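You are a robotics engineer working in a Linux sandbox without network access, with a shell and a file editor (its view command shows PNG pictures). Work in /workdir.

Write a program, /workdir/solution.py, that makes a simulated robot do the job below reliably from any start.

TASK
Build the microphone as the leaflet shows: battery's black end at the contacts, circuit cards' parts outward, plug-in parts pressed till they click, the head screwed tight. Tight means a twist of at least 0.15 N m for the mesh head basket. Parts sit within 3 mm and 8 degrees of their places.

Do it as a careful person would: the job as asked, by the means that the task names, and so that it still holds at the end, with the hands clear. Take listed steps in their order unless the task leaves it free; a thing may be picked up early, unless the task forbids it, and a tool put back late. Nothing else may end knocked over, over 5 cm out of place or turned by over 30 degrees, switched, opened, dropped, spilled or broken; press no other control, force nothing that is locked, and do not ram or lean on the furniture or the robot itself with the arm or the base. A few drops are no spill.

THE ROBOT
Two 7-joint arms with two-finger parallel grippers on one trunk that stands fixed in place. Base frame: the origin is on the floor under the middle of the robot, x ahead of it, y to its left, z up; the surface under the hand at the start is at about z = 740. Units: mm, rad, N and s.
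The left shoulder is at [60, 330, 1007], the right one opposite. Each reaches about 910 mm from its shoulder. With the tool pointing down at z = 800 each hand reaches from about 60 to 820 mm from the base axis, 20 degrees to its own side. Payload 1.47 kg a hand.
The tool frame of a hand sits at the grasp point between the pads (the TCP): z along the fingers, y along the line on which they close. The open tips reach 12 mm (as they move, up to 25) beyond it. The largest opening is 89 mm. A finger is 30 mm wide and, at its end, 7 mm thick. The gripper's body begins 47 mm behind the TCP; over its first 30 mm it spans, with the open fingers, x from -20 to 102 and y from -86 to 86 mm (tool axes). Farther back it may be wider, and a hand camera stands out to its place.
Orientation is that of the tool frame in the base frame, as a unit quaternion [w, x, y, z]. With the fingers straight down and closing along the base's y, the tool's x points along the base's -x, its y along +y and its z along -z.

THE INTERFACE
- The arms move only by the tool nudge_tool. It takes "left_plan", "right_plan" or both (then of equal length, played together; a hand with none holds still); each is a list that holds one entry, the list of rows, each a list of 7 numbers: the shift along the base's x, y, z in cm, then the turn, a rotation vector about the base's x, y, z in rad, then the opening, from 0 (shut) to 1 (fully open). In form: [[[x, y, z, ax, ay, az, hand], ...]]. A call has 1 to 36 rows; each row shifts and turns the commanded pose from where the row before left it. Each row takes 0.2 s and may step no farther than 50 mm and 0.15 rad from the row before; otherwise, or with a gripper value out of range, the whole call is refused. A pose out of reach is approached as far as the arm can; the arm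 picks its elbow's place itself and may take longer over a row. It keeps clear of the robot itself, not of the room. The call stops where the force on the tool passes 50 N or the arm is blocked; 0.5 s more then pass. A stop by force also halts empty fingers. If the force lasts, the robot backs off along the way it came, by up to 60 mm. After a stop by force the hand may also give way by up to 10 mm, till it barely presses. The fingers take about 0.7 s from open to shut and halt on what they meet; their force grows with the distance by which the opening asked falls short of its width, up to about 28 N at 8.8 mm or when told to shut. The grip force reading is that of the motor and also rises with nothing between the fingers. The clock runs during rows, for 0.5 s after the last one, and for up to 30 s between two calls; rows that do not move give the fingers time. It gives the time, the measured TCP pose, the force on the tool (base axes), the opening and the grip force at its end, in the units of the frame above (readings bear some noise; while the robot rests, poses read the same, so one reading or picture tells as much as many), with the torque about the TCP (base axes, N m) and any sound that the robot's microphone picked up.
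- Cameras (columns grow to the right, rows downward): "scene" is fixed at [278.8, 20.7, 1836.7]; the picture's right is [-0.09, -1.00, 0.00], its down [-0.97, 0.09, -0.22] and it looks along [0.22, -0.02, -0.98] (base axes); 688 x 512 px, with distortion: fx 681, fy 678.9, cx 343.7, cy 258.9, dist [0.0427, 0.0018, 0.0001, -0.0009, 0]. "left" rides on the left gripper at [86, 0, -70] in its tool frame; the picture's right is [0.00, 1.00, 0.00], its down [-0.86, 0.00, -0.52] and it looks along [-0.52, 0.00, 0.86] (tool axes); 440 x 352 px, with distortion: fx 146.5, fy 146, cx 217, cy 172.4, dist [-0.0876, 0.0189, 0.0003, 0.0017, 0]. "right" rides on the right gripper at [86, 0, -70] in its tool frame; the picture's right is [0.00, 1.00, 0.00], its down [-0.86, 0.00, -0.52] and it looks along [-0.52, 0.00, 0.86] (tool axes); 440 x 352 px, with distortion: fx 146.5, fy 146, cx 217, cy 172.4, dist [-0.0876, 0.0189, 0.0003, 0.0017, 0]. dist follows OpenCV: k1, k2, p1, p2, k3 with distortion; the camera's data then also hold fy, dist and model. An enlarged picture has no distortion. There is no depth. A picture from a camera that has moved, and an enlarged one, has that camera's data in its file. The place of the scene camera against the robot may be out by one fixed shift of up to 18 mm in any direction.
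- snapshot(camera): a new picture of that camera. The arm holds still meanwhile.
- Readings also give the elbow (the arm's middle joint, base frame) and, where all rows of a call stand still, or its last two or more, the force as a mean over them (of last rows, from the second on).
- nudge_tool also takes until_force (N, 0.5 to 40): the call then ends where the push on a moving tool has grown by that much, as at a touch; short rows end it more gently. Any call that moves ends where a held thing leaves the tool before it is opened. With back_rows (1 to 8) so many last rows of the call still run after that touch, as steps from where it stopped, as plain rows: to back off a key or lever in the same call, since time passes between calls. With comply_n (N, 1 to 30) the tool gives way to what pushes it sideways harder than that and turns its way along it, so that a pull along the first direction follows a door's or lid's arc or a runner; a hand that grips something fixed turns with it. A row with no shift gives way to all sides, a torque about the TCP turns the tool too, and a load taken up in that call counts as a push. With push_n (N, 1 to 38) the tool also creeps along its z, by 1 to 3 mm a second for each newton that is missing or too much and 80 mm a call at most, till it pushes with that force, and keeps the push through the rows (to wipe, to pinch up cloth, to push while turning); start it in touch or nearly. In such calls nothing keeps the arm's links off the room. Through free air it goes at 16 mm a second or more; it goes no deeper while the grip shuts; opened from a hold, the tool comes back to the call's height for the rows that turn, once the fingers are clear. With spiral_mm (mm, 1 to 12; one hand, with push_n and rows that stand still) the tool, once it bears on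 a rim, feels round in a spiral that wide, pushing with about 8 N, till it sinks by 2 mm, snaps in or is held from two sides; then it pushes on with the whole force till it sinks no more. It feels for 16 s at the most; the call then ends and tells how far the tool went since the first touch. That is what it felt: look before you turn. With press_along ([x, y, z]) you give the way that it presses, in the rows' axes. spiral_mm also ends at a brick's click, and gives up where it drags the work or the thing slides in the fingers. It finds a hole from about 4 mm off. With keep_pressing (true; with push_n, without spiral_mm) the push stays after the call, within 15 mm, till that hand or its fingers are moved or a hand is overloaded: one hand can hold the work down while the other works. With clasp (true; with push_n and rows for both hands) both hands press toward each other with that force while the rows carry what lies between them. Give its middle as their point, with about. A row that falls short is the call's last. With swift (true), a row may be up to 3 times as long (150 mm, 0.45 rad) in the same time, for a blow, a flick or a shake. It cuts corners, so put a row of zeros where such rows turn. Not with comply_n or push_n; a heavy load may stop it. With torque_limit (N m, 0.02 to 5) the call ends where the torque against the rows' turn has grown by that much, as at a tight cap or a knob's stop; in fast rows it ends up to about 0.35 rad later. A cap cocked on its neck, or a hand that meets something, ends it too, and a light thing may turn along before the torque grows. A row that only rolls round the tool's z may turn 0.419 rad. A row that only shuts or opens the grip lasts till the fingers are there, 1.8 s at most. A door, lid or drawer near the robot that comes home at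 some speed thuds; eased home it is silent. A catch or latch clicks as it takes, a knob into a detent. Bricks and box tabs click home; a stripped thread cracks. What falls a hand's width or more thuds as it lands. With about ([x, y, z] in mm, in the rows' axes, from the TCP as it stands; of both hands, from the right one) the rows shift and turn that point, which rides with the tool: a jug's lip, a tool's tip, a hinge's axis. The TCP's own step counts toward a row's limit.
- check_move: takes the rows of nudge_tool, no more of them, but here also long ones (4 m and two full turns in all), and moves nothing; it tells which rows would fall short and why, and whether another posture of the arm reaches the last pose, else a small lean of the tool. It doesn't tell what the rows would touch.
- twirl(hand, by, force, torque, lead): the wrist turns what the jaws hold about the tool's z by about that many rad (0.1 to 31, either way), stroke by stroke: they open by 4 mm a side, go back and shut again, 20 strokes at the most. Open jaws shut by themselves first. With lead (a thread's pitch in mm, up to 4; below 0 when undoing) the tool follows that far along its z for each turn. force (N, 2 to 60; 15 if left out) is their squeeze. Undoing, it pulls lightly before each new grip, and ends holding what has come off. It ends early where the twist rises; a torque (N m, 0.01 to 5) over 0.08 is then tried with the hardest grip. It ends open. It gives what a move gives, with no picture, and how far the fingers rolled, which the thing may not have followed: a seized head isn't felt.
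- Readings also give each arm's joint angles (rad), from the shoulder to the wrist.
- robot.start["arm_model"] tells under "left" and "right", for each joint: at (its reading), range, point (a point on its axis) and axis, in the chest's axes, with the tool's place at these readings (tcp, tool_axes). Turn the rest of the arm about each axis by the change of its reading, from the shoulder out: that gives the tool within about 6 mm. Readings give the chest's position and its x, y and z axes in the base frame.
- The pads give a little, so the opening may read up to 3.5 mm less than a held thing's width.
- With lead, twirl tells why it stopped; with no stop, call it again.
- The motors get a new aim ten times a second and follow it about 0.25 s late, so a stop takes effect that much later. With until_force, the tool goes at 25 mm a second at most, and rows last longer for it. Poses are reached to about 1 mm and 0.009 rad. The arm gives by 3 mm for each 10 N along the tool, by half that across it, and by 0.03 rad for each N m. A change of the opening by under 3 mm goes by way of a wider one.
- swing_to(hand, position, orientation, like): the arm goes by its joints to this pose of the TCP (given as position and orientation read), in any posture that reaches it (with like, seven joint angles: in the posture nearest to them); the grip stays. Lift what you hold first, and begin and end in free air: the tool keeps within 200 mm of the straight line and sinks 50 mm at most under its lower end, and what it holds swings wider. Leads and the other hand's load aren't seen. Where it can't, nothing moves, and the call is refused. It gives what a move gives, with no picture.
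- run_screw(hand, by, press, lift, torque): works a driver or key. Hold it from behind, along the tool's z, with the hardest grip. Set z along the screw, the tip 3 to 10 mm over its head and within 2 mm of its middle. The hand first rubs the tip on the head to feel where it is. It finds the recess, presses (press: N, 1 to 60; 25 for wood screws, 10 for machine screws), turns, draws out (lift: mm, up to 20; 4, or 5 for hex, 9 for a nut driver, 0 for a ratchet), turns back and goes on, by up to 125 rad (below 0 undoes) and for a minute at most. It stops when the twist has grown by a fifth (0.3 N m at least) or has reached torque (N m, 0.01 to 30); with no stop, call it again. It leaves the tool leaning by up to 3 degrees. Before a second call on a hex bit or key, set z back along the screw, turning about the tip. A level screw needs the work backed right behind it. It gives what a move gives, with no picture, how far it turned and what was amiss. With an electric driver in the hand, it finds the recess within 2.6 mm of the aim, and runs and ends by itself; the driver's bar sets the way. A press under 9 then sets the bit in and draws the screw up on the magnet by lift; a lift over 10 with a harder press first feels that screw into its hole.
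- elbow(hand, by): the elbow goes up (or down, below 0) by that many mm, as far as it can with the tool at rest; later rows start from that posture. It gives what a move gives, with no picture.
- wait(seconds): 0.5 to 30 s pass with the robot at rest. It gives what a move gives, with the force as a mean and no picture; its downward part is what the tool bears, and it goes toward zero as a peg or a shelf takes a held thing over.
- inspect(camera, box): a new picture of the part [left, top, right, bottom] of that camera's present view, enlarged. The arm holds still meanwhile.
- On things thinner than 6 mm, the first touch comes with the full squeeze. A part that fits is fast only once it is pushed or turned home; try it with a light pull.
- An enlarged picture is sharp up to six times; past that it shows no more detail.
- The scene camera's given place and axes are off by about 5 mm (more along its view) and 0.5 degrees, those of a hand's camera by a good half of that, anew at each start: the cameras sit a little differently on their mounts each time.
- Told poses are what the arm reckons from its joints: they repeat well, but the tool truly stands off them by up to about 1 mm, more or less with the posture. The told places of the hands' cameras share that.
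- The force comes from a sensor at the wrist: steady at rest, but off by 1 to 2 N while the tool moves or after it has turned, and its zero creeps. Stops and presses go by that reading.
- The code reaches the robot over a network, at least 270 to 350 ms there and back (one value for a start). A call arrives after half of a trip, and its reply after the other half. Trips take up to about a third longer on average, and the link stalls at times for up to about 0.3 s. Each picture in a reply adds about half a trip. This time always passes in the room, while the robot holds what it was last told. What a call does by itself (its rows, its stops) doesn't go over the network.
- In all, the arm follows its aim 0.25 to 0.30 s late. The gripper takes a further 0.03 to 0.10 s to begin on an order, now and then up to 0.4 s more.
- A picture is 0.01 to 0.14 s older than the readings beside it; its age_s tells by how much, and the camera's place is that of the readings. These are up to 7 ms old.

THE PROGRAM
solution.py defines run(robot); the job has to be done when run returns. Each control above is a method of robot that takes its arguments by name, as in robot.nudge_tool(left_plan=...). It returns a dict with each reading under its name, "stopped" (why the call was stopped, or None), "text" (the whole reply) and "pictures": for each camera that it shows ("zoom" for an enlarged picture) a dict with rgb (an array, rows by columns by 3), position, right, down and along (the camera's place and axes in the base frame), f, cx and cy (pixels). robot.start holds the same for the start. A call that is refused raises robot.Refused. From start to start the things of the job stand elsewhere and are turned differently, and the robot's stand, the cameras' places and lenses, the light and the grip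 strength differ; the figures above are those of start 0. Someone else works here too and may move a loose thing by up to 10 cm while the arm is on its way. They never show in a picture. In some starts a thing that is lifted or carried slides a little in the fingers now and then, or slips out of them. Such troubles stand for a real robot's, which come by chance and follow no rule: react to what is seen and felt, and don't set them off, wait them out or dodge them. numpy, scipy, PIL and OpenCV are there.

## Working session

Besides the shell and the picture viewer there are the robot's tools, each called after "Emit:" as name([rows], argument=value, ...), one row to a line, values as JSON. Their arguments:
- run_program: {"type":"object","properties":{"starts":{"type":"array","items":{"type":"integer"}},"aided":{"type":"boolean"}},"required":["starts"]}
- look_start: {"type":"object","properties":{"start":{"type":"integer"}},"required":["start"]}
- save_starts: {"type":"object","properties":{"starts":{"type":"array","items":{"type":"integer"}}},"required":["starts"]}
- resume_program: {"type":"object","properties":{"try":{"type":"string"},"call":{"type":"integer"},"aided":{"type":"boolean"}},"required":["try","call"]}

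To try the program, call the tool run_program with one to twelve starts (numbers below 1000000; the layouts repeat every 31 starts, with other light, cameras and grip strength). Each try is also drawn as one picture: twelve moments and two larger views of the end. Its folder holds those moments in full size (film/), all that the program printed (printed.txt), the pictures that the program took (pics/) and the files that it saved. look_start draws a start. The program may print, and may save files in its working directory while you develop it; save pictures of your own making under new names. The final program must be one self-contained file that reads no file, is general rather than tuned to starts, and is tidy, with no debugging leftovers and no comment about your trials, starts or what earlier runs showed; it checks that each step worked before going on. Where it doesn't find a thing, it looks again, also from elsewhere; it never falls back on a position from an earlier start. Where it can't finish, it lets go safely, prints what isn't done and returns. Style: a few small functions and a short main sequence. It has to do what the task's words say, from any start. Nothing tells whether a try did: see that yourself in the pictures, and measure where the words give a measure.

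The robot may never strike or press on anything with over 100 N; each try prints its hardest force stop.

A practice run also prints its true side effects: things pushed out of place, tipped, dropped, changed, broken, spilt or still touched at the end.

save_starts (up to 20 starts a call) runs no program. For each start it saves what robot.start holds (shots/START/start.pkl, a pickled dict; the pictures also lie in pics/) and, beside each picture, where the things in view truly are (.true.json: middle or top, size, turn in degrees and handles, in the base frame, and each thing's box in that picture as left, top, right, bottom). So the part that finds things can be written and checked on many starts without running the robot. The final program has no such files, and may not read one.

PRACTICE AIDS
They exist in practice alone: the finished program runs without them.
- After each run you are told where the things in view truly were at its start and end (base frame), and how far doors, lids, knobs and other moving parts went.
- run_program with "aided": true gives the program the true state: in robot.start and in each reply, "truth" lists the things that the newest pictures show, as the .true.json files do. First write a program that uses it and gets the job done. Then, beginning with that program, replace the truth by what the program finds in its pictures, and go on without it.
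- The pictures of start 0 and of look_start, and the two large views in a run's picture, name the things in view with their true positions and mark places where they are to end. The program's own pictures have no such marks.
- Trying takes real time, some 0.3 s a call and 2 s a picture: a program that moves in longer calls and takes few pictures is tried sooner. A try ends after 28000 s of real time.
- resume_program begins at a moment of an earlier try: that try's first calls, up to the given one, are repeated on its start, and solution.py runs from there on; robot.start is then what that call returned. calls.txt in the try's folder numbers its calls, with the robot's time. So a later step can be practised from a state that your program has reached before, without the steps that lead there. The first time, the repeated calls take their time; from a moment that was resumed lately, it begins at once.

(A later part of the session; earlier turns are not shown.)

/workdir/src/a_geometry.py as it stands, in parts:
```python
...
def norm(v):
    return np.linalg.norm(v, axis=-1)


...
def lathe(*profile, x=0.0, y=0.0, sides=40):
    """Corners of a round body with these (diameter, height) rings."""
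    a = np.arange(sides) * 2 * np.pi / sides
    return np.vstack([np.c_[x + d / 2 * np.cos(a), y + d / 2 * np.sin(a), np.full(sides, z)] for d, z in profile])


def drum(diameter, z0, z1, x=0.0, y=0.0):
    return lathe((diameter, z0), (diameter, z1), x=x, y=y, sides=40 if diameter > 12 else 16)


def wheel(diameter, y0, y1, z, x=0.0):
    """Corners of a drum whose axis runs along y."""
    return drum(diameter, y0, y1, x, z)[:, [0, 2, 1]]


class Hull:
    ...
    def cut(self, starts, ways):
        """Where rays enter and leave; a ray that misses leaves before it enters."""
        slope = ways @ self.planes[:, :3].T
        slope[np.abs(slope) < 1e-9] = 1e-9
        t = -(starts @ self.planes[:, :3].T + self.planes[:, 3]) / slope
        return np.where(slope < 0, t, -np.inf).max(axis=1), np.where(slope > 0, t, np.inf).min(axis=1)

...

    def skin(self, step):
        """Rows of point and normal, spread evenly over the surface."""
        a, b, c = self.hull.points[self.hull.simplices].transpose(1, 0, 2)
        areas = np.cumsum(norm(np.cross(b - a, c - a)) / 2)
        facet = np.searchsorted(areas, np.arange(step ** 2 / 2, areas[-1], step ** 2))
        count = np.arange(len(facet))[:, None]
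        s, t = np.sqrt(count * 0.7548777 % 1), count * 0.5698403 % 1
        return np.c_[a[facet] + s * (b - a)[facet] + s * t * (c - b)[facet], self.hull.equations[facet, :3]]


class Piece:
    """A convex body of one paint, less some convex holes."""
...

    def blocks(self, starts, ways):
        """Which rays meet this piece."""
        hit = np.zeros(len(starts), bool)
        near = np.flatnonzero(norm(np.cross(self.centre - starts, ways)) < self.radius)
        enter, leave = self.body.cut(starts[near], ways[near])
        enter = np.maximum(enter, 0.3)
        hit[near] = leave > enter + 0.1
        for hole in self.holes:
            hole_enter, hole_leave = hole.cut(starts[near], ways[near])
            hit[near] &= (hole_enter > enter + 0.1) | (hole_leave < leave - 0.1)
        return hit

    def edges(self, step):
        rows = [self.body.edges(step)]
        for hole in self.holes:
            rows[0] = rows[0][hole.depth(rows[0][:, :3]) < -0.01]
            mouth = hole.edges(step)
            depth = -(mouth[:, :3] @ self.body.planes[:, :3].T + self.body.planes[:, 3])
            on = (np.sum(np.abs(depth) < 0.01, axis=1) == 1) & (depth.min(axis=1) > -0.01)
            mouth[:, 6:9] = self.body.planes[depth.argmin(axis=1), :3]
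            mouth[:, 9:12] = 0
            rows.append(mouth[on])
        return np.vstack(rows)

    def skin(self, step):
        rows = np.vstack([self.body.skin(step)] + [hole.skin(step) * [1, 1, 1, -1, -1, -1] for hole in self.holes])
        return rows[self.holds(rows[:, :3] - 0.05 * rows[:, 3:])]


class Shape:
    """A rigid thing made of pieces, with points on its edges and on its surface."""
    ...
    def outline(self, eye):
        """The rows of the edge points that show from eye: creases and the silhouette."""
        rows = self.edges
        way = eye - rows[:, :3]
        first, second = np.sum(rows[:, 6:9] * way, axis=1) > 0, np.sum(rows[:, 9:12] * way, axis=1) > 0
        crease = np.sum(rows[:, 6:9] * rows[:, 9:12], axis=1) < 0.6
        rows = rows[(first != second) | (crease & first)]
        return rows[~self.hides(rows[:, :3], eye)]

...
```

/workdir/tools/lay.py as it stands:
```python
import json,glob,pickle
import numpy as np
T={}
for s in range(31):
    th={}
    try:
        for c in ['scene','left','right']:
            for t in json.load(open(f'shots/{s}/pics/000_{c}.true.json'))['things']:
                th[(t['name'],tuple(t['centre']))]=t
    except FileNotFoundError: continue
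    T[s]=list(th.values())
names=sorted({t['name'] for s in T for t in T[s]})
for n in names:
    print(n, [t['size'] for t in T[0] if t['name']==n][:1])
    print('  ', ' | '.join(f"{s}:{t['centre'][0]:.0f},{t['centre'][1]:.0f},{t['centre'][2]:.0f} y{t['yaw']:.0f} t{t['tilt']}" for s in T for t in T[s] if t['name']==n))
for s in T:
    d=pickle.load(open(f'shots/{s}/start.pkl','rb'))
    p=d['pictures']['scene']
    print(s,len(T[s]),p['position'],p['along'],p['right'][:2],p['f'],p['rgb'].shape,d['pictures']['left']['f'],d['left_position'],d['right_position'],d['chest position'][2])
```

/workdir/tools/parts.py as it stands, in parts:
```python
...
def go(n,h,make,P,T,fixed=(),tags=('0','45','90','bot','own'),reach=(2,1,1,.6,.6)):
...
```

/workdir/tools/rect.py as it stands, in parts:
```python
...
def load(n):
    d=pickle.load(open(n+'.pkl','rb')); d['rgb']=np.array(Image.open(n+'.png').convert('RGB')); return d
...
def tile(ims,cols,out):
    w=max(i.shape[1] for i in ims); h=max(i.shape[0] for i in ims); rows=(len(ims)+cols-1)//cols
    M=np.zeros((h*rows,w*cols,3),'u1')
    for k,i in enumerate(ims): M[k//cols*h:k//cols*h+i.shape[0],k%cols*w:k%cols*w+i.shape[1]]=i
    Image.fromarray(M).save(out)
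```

View /workdir/runs/007_start4/scene.jpg

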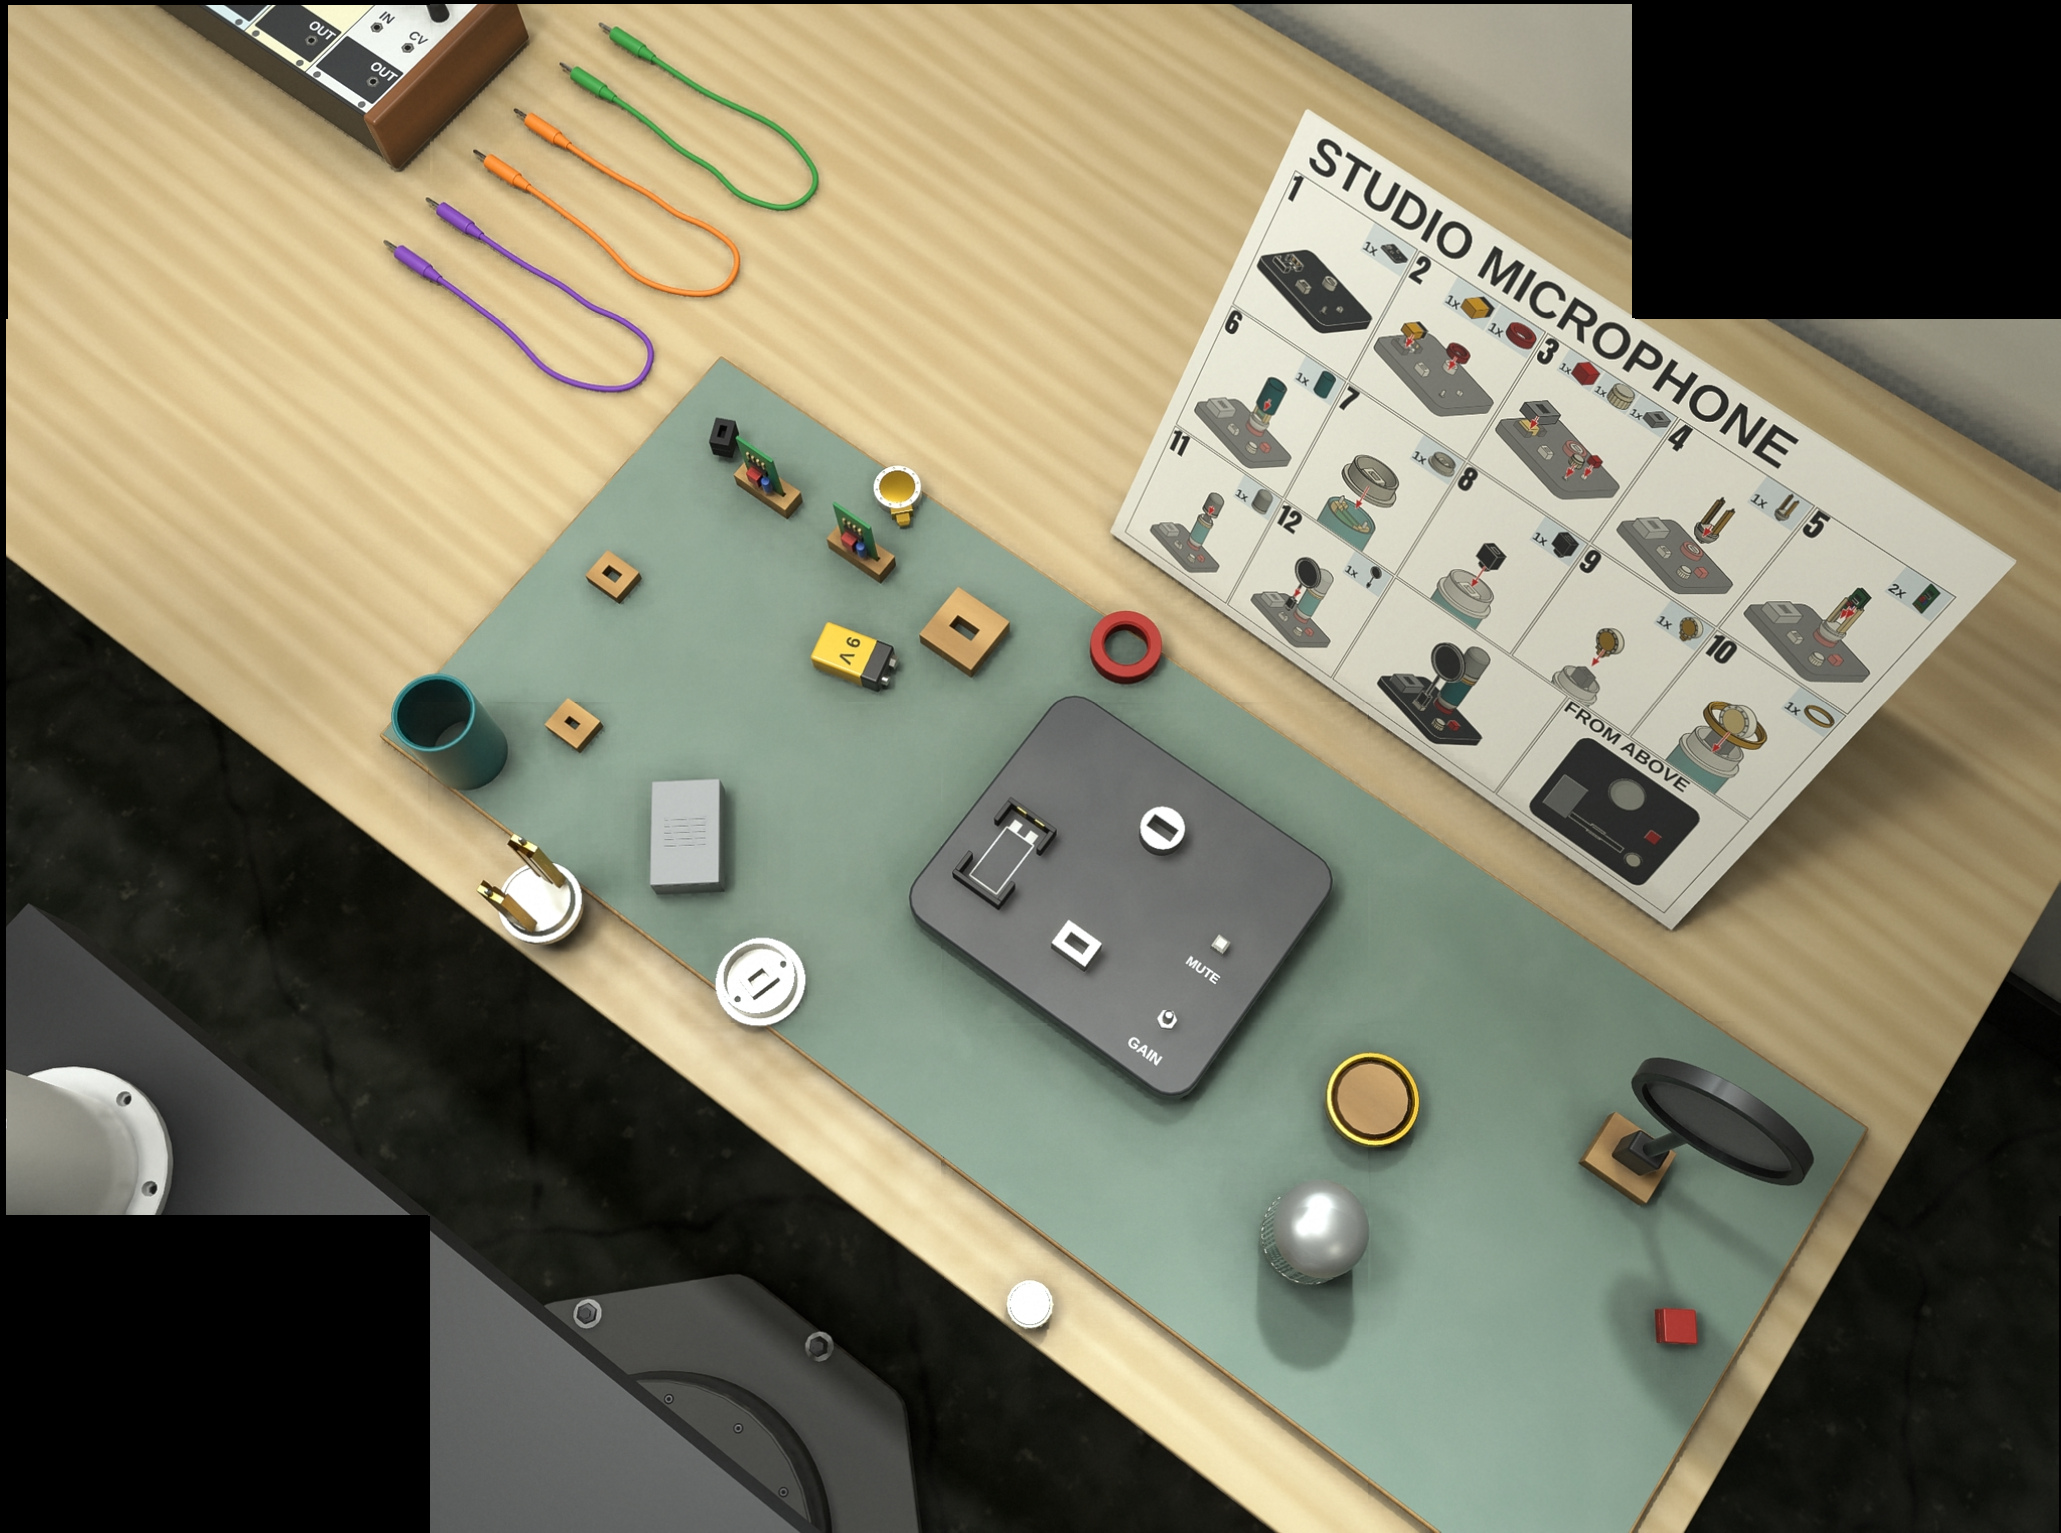

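```bash
cd /workdir && cat tools/rect.py | head -40; python3 tools/lay.py | grep -A1 "desk base" | cut -c1-900; ls runs/006_start4/*.png | sed 's/.*\///' | tr '\n' ' '; ls runs/007_start4/*.jpg | sed 's/.*\///' | tr '\n' ' '
python3 - <<'E'
exec(open('/workdir/tools/lib.py').read())
ims=[cv2.imread(f'runs/009_start4/{n}.jpg')[...,::-1] for n in ['003_at','008_above','013_at','018_above','033_at','048_above']]
print([i.shape for i in ims])
cv2.imwrite('view/a.png',tile(ims,3)[...,::-1])
E
```

```text
import numpy as np, pickle, cv2
from PIL import Image
from scipy.spatial.transform import Rotation as Rot
def quat2R(q): return Rot.from_quat([q[1],q[2],q[3],q[0]]).as_matrix()
def load(n):
    d=pickle.load(open(n+'.pkl','rb')); d['rgb']=np.array(Image.open(n+'.png').convert('RGB')); return d
def proj(p,X):
    v=X-p['position']; z=v@p['along']; x=v@p['right']/z; y=v@p['down']/z
    if 'dist' in p:
        k=p['dist']; r2=x*x+y*y; f=1+k[0]*r2+k[1]*r2*r2
        x,y=x*f+2*k[2]*x*y+k[3]*(r2+2*x*x),y*f+k[2]*(r2+2*y*y)+2*k[3]*x*y
    return p['cx']+p['f']*x,p['cy']+p.get('fy',p['f'])*y
def rect(p,O,ex,ey,xr,yr,s=4,grid=10,gamma=1):
    xs=np.arange(xr[0],xr[1],1/s); ys=np.arange(yr[1],yr[0],-1/s)
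    X=np.array(O)+xs[None,:,None]*np.array(ex)+ys[:,None,None]*np.array(ey)
    u,v=proj(p,X)
    im=cv2.remap(p['rgb'],u.astype('f4'),v.astype('f4'),cv2.INTER_CUBIC)
    im=(255*(im/255)**gamma).astype('u1'); ov=im.copy()
    for x in np.arange(np.ceil(xr[0]/grid)*grid,xr[1],grid):
        c=int(round((x-xr[0])*s)); cv2.line(ov,(c,0),(c,im.shape[0]),(0,255,255) if x else (255,0,255),1)
    for y in np.arange(np.ceil(yr[0]/grid)*grid,yr[1],grid):
        c=int(round((yr[1]-y)*s)); cv2.line(ov,(0,c),(im.shape[1],c),(0,255,255) if y else (255,0,255),1)
    im=cv2.addWeighted(im,.7,ov,.3,0)
    for x in np.arange(np.ceil(xr[0]/grid)*grid,xr[1],grid): cv2.putText(im,f'{x:.0f}',(int((x-xr[0])*s)-8,10),0,.33,(255,255,0))
    for y in np.arange(np.ceil(yr[0]/grid)*grid,yr[1],grid): cv2.putText(im,f'{y:.0f}',(0,int((yr[1]-y)*s)+4),0,.33,(255,255,0))
    return im
def tile(ims,cols,out):
    w=max(i.shape[1] for i in ims); h=max(i.shape[0] for i in ims); rows=(len(ims)+cols-1)//cols
    M=np.zeros((h*rows,w*cols,3),'u1')
    for k,i in enumerate(ims): M[k//cols*h:k//cols*h+i.shape[0],k%cols*w:k%cols*w+i.shape[1]]=i
    Image.fromarray(M).save(out)
microphone desk base [[200.0, 170.0, 39.0]]
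   0:500,-10,768 y-90 t0 | 1:550,-110,768 y-90 t0 | 2:626,-28,768 y73 t0 | 3:664,-19,768 y-70 t0 | 4:550,-60,768 y-90 t0 | 5:728,-162,768 y176 t0 | 6:457,-74,768 y25 t0 | 7:704,-134,768 y115 t0 | 8:590,-9,768 y-89 t0 | 9:708,-55,768 y-179 t0 | 10:593,1,768 y-88 t0 | 11:644,-162,768 y-90 t0 | 12:600,-10,768 y-90 t0 | 13:732,-149,767 y-178 t1 | 14:593,80,768 y-94 t0 | 15:634,-18,768 y92 t0 | 16:600,-160,768 y-90 t0 | 17:487,-130,768 y-5 t0 | 18:550,-60,768 y-90 t0 | 19:696,10,768 y-163 t0
basket_0.png basket_45.png basket_90.png basket_bot.png basket_own.png basket_ownfull.png batterycover_0.png batterycover_45.png batterycover_90.png batterycover_bot.png batterycover_own.png batterycover_ownfull.png brass_0.png brass_45.png brass_90.png brass_bot.png brass_own.png brass_ownfull.png card_0.png card_45.png card_90.png card_bot.png card_own.png card_ownfull.png deck_0.png deck_45.png deck_90.png deck_bot.png deck_own.png deck_ownfull.png film.png frame_0.png frame_45.png frame_90.png frame_bot.png frame_lo0.png frame_lo90.png frame_own.png frame_ownfull.png knob_0.png knob_45.png knob_90.png knob_bot.png knob_own.png knob_ownfull.png microphonecapsule_0.png microphonecapsule_45.png microphonecapsule_90.png microphonecapsule_bot.png microphonecapsule_own.png microphonecapsule_ownfull.png mute_0.png mute_45.png mute_90.png mute_bot.png mute_own.png mute_ownfull.png ninevolt_0.png ninevolt_45.png ninevolt_90.png ninevolt_bot.png ninevolt_own.png ninevolt_ownfull.png pop_0.png pop_45.png pop_90.png pop_lo0.png pop_lo90.png pop_own.png pop_ownfull.png rubber_0.png rubber_45.png rubber_90.png rubber_bot.png rubber_own.png rubber_ownfull.png saddle_0.png saddle_45.png saddle_90.png saddle_bot.png saddle_own.png saddle_ownfull.png tube_0.png tube_45.png tube_90.png tube_bot.png tube_own.png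 tube_ownfull.png detail0_0.jpg detail0_1.jpg detail0_2.jpg detail0_3.jpg detail1_0.jpg detail1_1.jpg detail1_2.jpg detail1_3.jpg detail2_0.jpg detail2_1.jpg detail2_2.jpg detail2_3.jpg detail3_0.jpg detail3_1.jpg detail3_2.jpg detail3_3.jpg detail4_0.jpg detail4_1.jpg detail4_2.jpg detail4_3.jpg detail5_0.jpg detail5_1.jpg detail5_2.jpg detail5_3.jpg detail6_0.jpg detail6_1.jpg detail6_2.jpg detail6_3.jpg detail7_0.jpg detail7_1.jpg detail7_2.jpg detail7_3.jpg detail8_0.jpg detail8_1.jpg detail8_2.jpg detail8_3.jpg left0.jpg left1.jpg left2.jpg left3.jpg left4.jpg left5.jpg left6.jpg left7.jpg left8.jpg right0.jpg right1.jpg right2.jpg right3.jpg right4.jpg right5.jpg right6.jpg right7.jpg right8.jpg scene.jpg wide_left.jpg wide_right.jpg [(351, 440, 3), (351, 440, 3), (351, 440, 3), (351, 440, 3), (351, 440, 3), (351, 440, 3)]Traceback (most recent call last):
  File "<stdin>", line 4, in <module>
TypeError: tile() missing 1 required positional argument: 'out'
```

View /workdir/view/a.png

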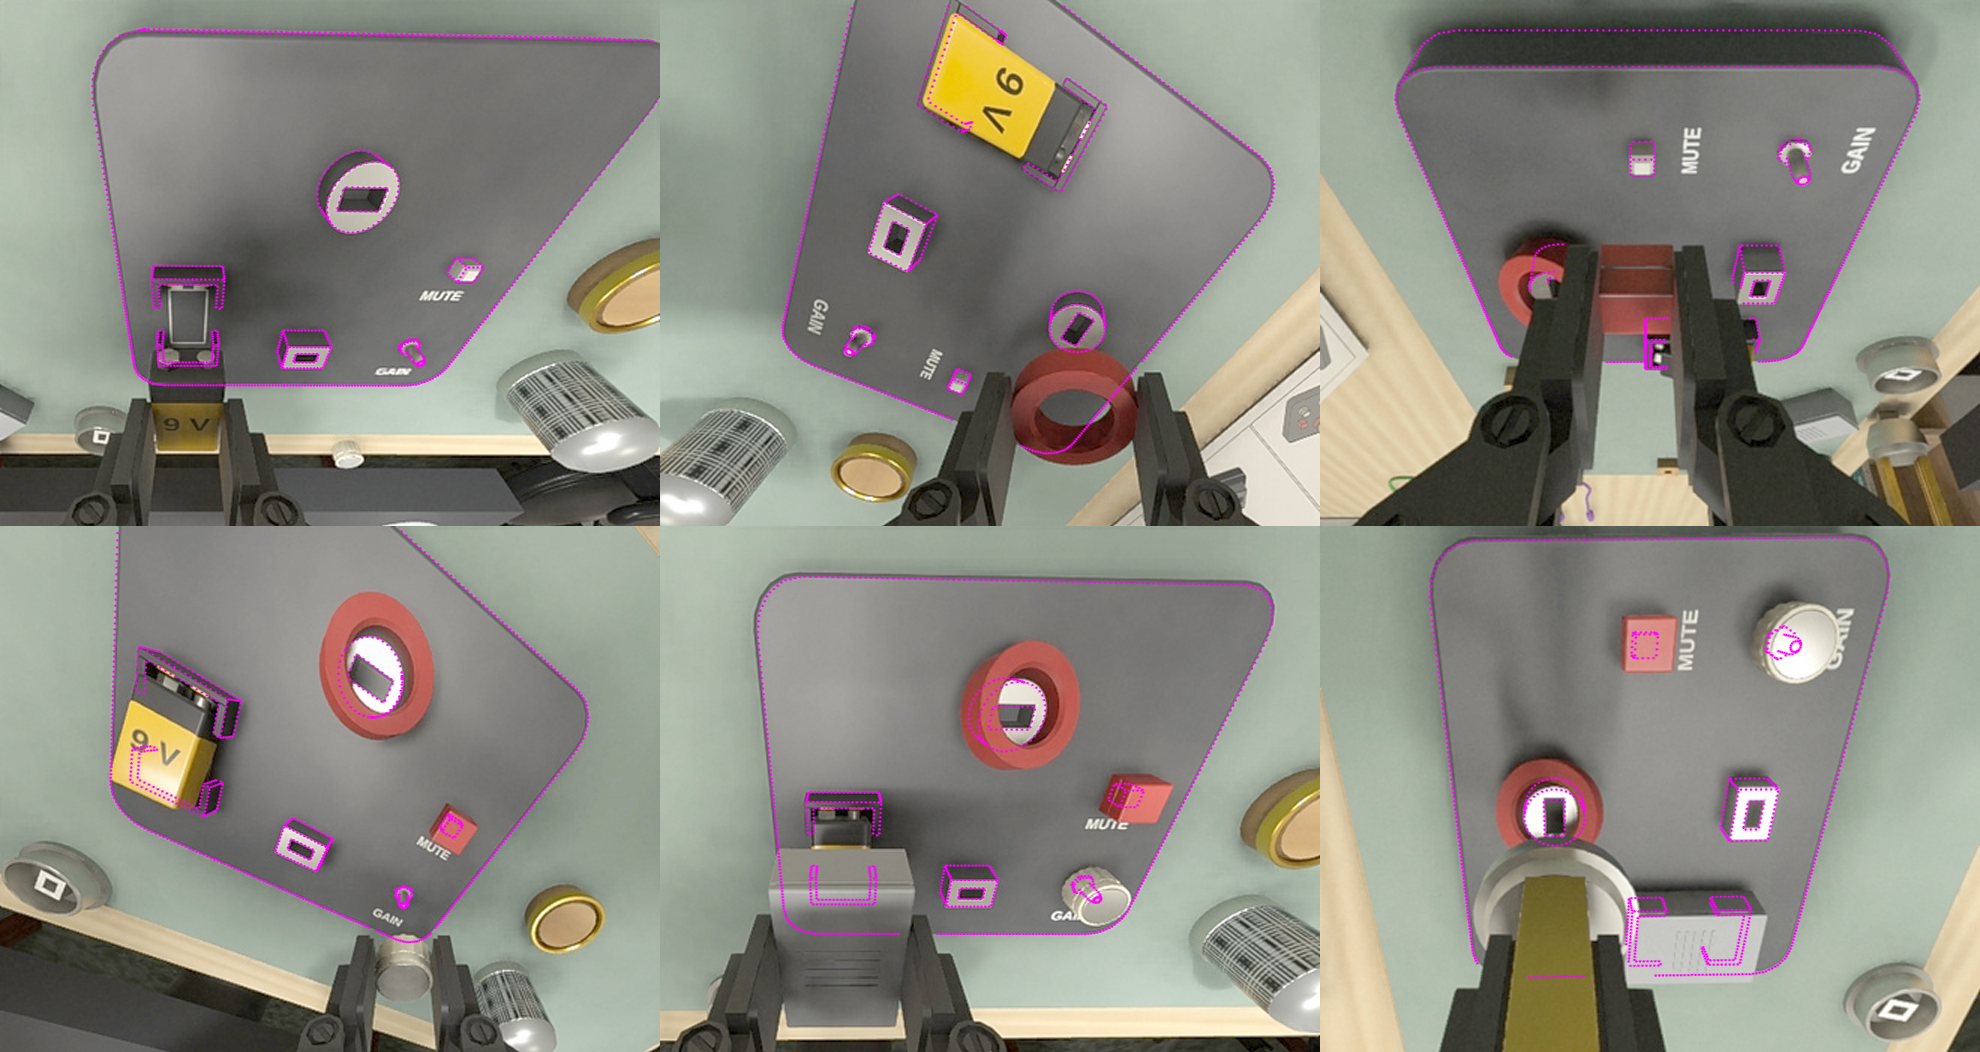

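```bash
cd /workdir && python3 - <<'E'
exec(open('/workdir/tools/lib.py').read())
ims=[cv2.imread(f'runs/009_start4/{n}.jpg')[...,::-1] for n in ['003_at','008_above','013_at','018_above','033_at','048_above']]+[cv2.imread(f'runs/006_start4/{n}.png')[...,::-1] for n in ['rubber_bot','batterycover_bot','ninevolt_45','card_45','card_bot','brass_bot']]
tile(ims,4,'view/a.png')
E
```

```text
(no output)
```

View /workdir/view/a.png

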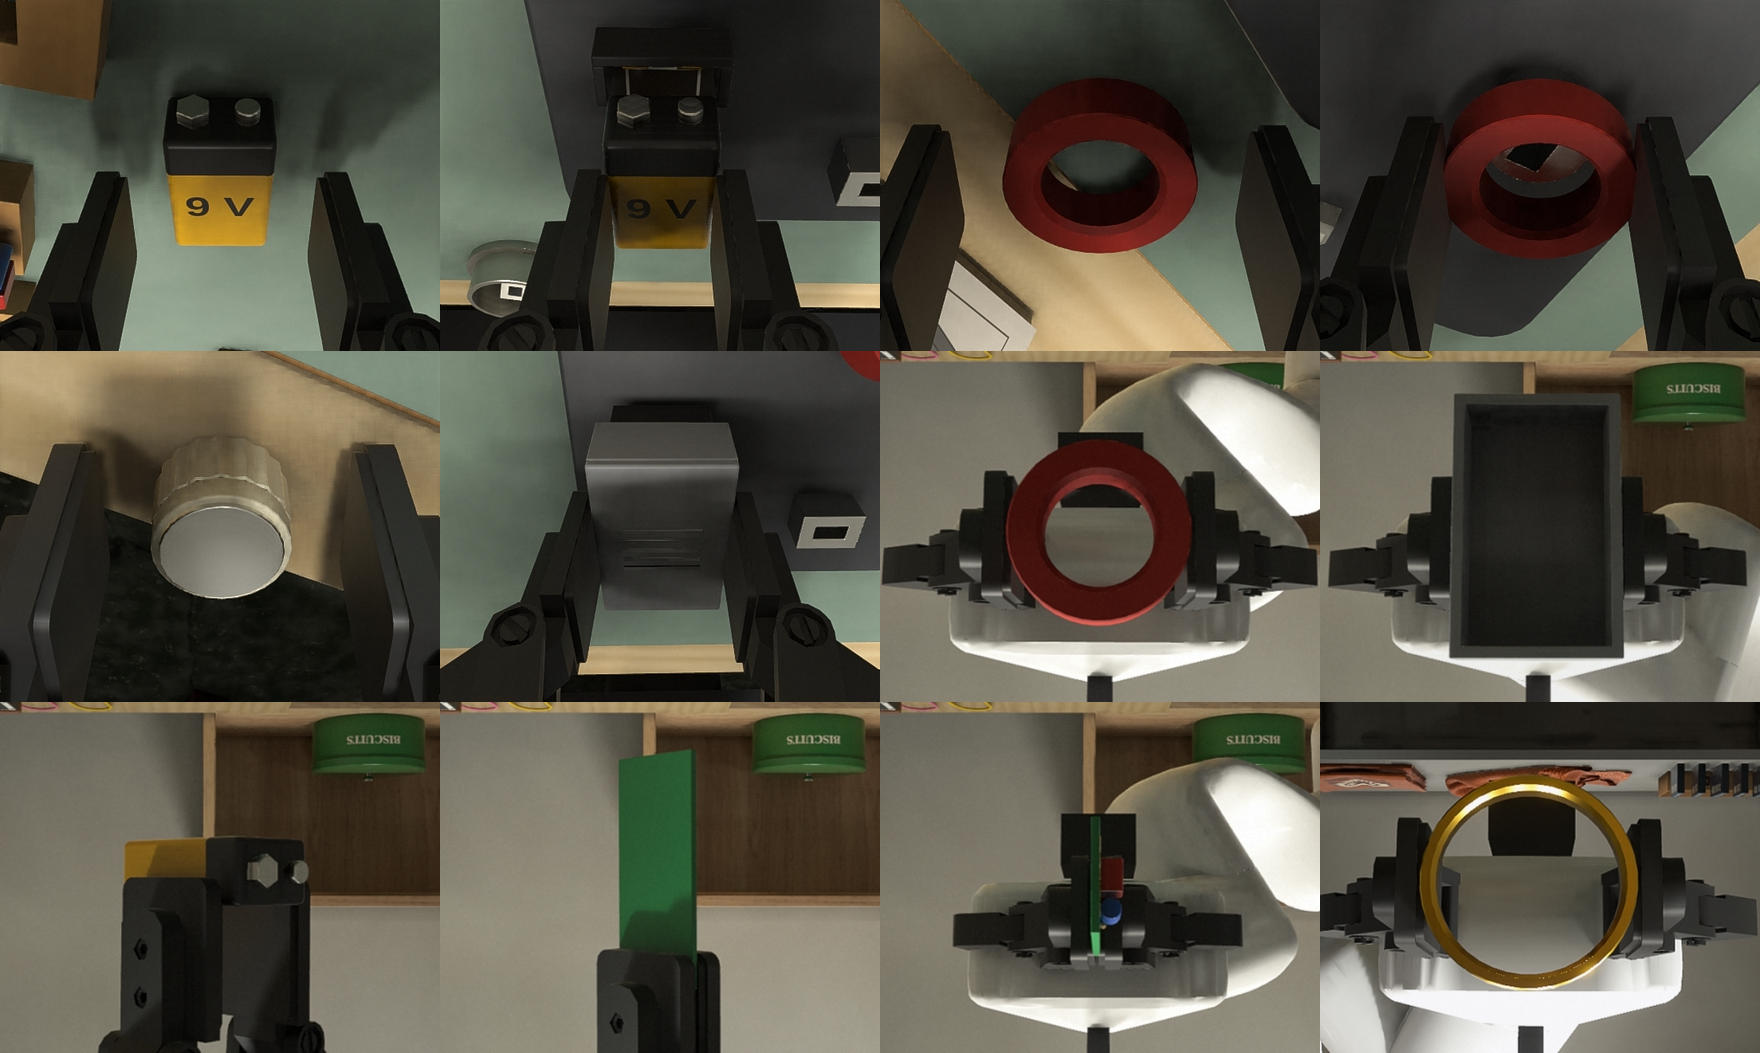

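```bash
cd /workdir && python3 - <<'E'
import re
s=open('src/a_geometry.py').read()
old=s[s.index('    def blocks(self, starts, ways):'):s.index('    def skin(self, step):\n        rows = np.vstack([self.body.skin')]
new='''    def blocks(self, starts, ways):
        """Which rays meet this piece."""
        hit = np.zeros(len(starts), bool)
        near = np.flatnonzero(norm(np.cross(self.centre - starts, ways)) < self.radius)
        enter, leave = self.body.cut(starts[near], ways[near])
        enter = np.maximum(enter, 0.3)
        gaps = [hole.cut(starts[near], ways[near]) for hole in self.holes]
        for first, last in gaps + gaps[::-1]:
            enter = np.where((first < enter + 0.1) & (last > enter), last, enter)
        hit[near] = leave > enter + 0.1
        return hit

    def edges(self, step):
        """The body's edges, the holes' mouths and the lines where two holes join."""
        rows = [self.body.edges(step)]
        for k, hole in enumerate(self.holes):
            rows[0] = rows[0][hole.depth(rows[0][:, :3]) < -0.01]
            rim = hole.edges(step)
            depth = -(rim[:, :3] @ self.body.planes[:, :3].T + self.body.planes[:, 3])
            mouth = (np.sum(np.abs(depth) < 0.01, axis=1) == 1) & (depth.min(axis=1) > -0.01)
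            joint = np.abs(self.holes[k - 1].depth(rim[:, :3])) < (0.01 if k else 0)
            rim[:, 6:9] = np.where(mouth[:, None], self.body.planes[depth.argmin(axis=1), :3], -rim[:, 6:9] - rim[:, 9:12])
            rim[:, 9:12] = 0
            rows.append(rim[mouth | joint])
        return np.vstack(rows)

'''
s=s.replace(old,new)
s=s.replace('axis=1) < 0.6\n','axis=1) < 0.75\n')
s=s.replace('''def wheel(''','''def bore(diameter, z0, z1, lower=0.0, upper=0.0):
    """A round hole with a chamfer of these sizes at its lower and upper end."""
    rings = [(diameter + 2 * lower, z0), (diameter, z0 + lower), (diameter, z1 - upper), (diameter + 2 * upper, z1)]
    return [lathe(a, b) for a, b in zip(rings, rings[1:]) if b[1] > a[1]]


def wheel(''')
open('src/a_geometry.py','w').write(s)
E
python3 - <<'E'
exec(open('/workdir/tools/lib.py').read())
ims=[cv2.imread(f'runs/006_start4/{n}.png')[...,::-1] for n in ['brass_own','brass_45','deck_own','deck_45','deck_bot','basket_45','basket_bot','tube_own','frame_own','frame_45','knob_45','mute_bot','pop_0','pop_90','pop_lo0','pop_lo90']]
tile([(255*(i/255.)**.7).astype('u1') for i in ims],4,'view/a.png')
E
```

```text
(no output)
```

View /workdir/view/a.png

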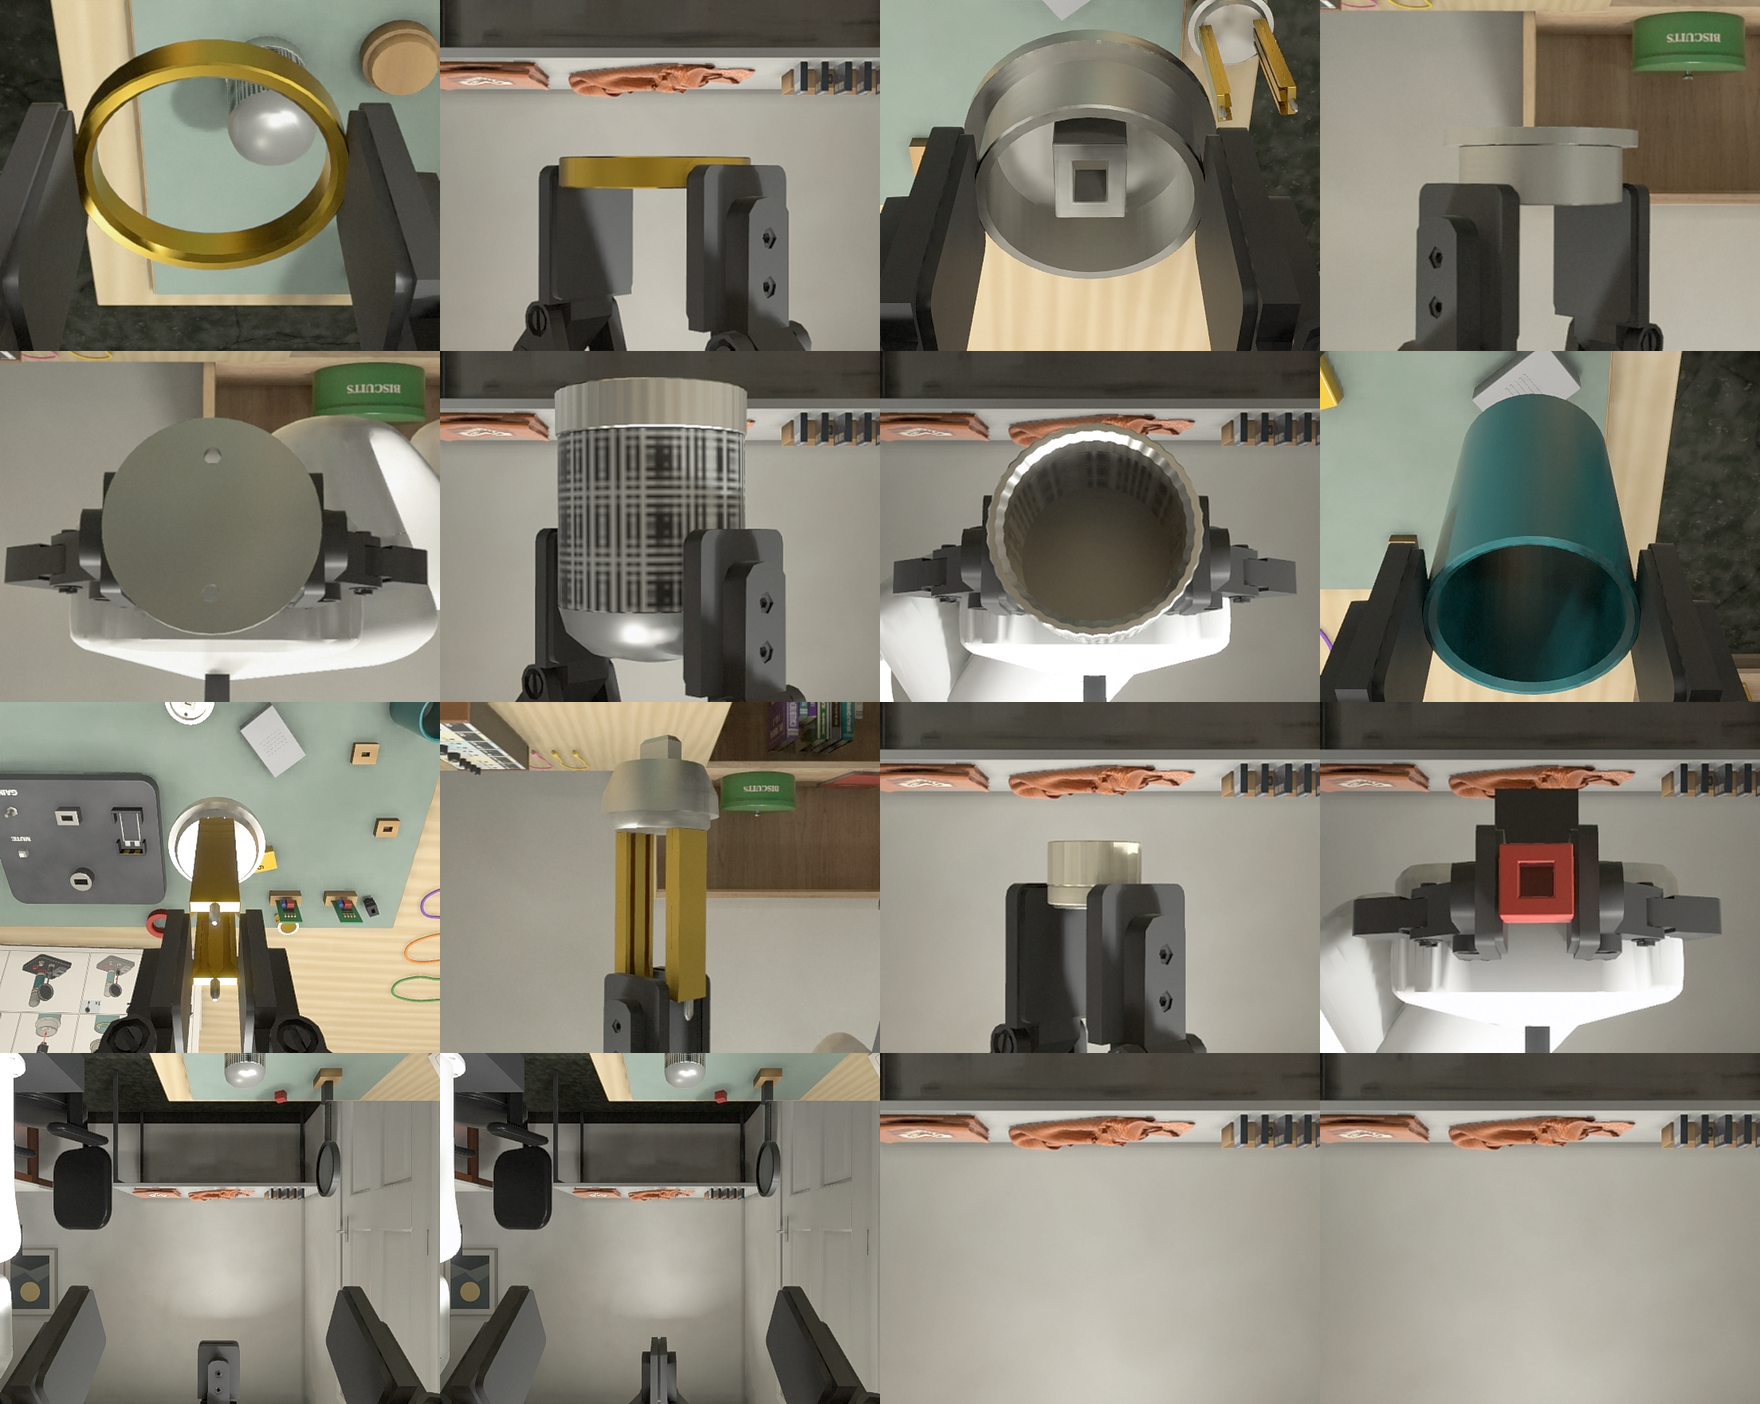

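```bash
cd /workdir && python3 - <<'E'
exec(open('/workdir/tools/parts.py').read())
import pickle
hand=lambda n:pickle.load(open(R+n+'_own.pkl','rb'))['cam']
ims=[]
ims+=go('rubber',hand('rubber'),lambda p:Shape(Piece('red',drum(p.D,0,p.h),*bore(p.d,0,p.h,p.c,p.c))),dict(D=43.5,h=13,d=27,c=1.5),(9,0),tags=('0','45','90','bot','own'))[3:]
ims+=go('brass',hand('brass'),lambda p:Shape(Piece('red',drum(p.D,0,p.h),*bore(p.d,0,p.h,p.c,p.c))),dict(D=51.5,h=8,d=44.6,c=1.5),(6,0))[3:]
ims+=go('tube',hand('tube'),lambda p:Shape(Piece('red',drum(p.D,0,p.h),*bore(p.d,0,p.h,p.c,p.c))),dict(D=47.8,h=72,d=42,c=1.3),(25,0))[3:]
ims+=go('basket',hand('basket'),lambda p:Shape(Piece("steel", drum(p.D, 0, p.h), *bore(p.d, 0, p.h,p.c)),Piece("mesh", drum(p.E, p.h, p.H), drum(p.d, p.h, p.H)),Piece("steel", lathe((p.E, p.H), (p.a, 64), (p.b, 68), (p.e, 71), (10, p.top)))),dict(D=51.2,h=11.9,d=45,c=1.5,E=50.4,H=58,a=46.5,b=40,e=28,top=72.5),(32,0))[1:]
tile(ims,5,'view/a.png')
E
```

```text
rubber: D=42.91 h=12.87 d=26.67 c=1.54
     (-0.36,-0.97,30.79) yaw 178.66 z(-0.029,0.006,-1.00) op 43.7 [0.59 0.75 0.78 0.79 0.76]
brass: D=50.93 h=7.76 d=44.11 c=1.10
     (1.17,-2.01,23.96) yaw 178.70 z(-0.005,-0.004,-1.00) op 51.3 [0.83 0.94 0.93 0.82 0.87]
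tube: D=47.73 h=72.10 d=41.71 c=0.78
     (-0.56,-0.93,76.14) yaw 179.59 z(-0.014,0.007,-1.00) op 48.1 [0.6  0.62 0.52 0.61 0.16]
basket: D=51.20 h=11.75 d=44.51 c=1.35 E=50.04 H=56.51 a=46.26 b=39.28 e=28.00 top=72.50
     (1.05,-1.91,57.80) yaw -179.68 z(0.001,0.011,-1.00) op 51.3 [0.84 0.79 0.68 0.69 0.75]
```

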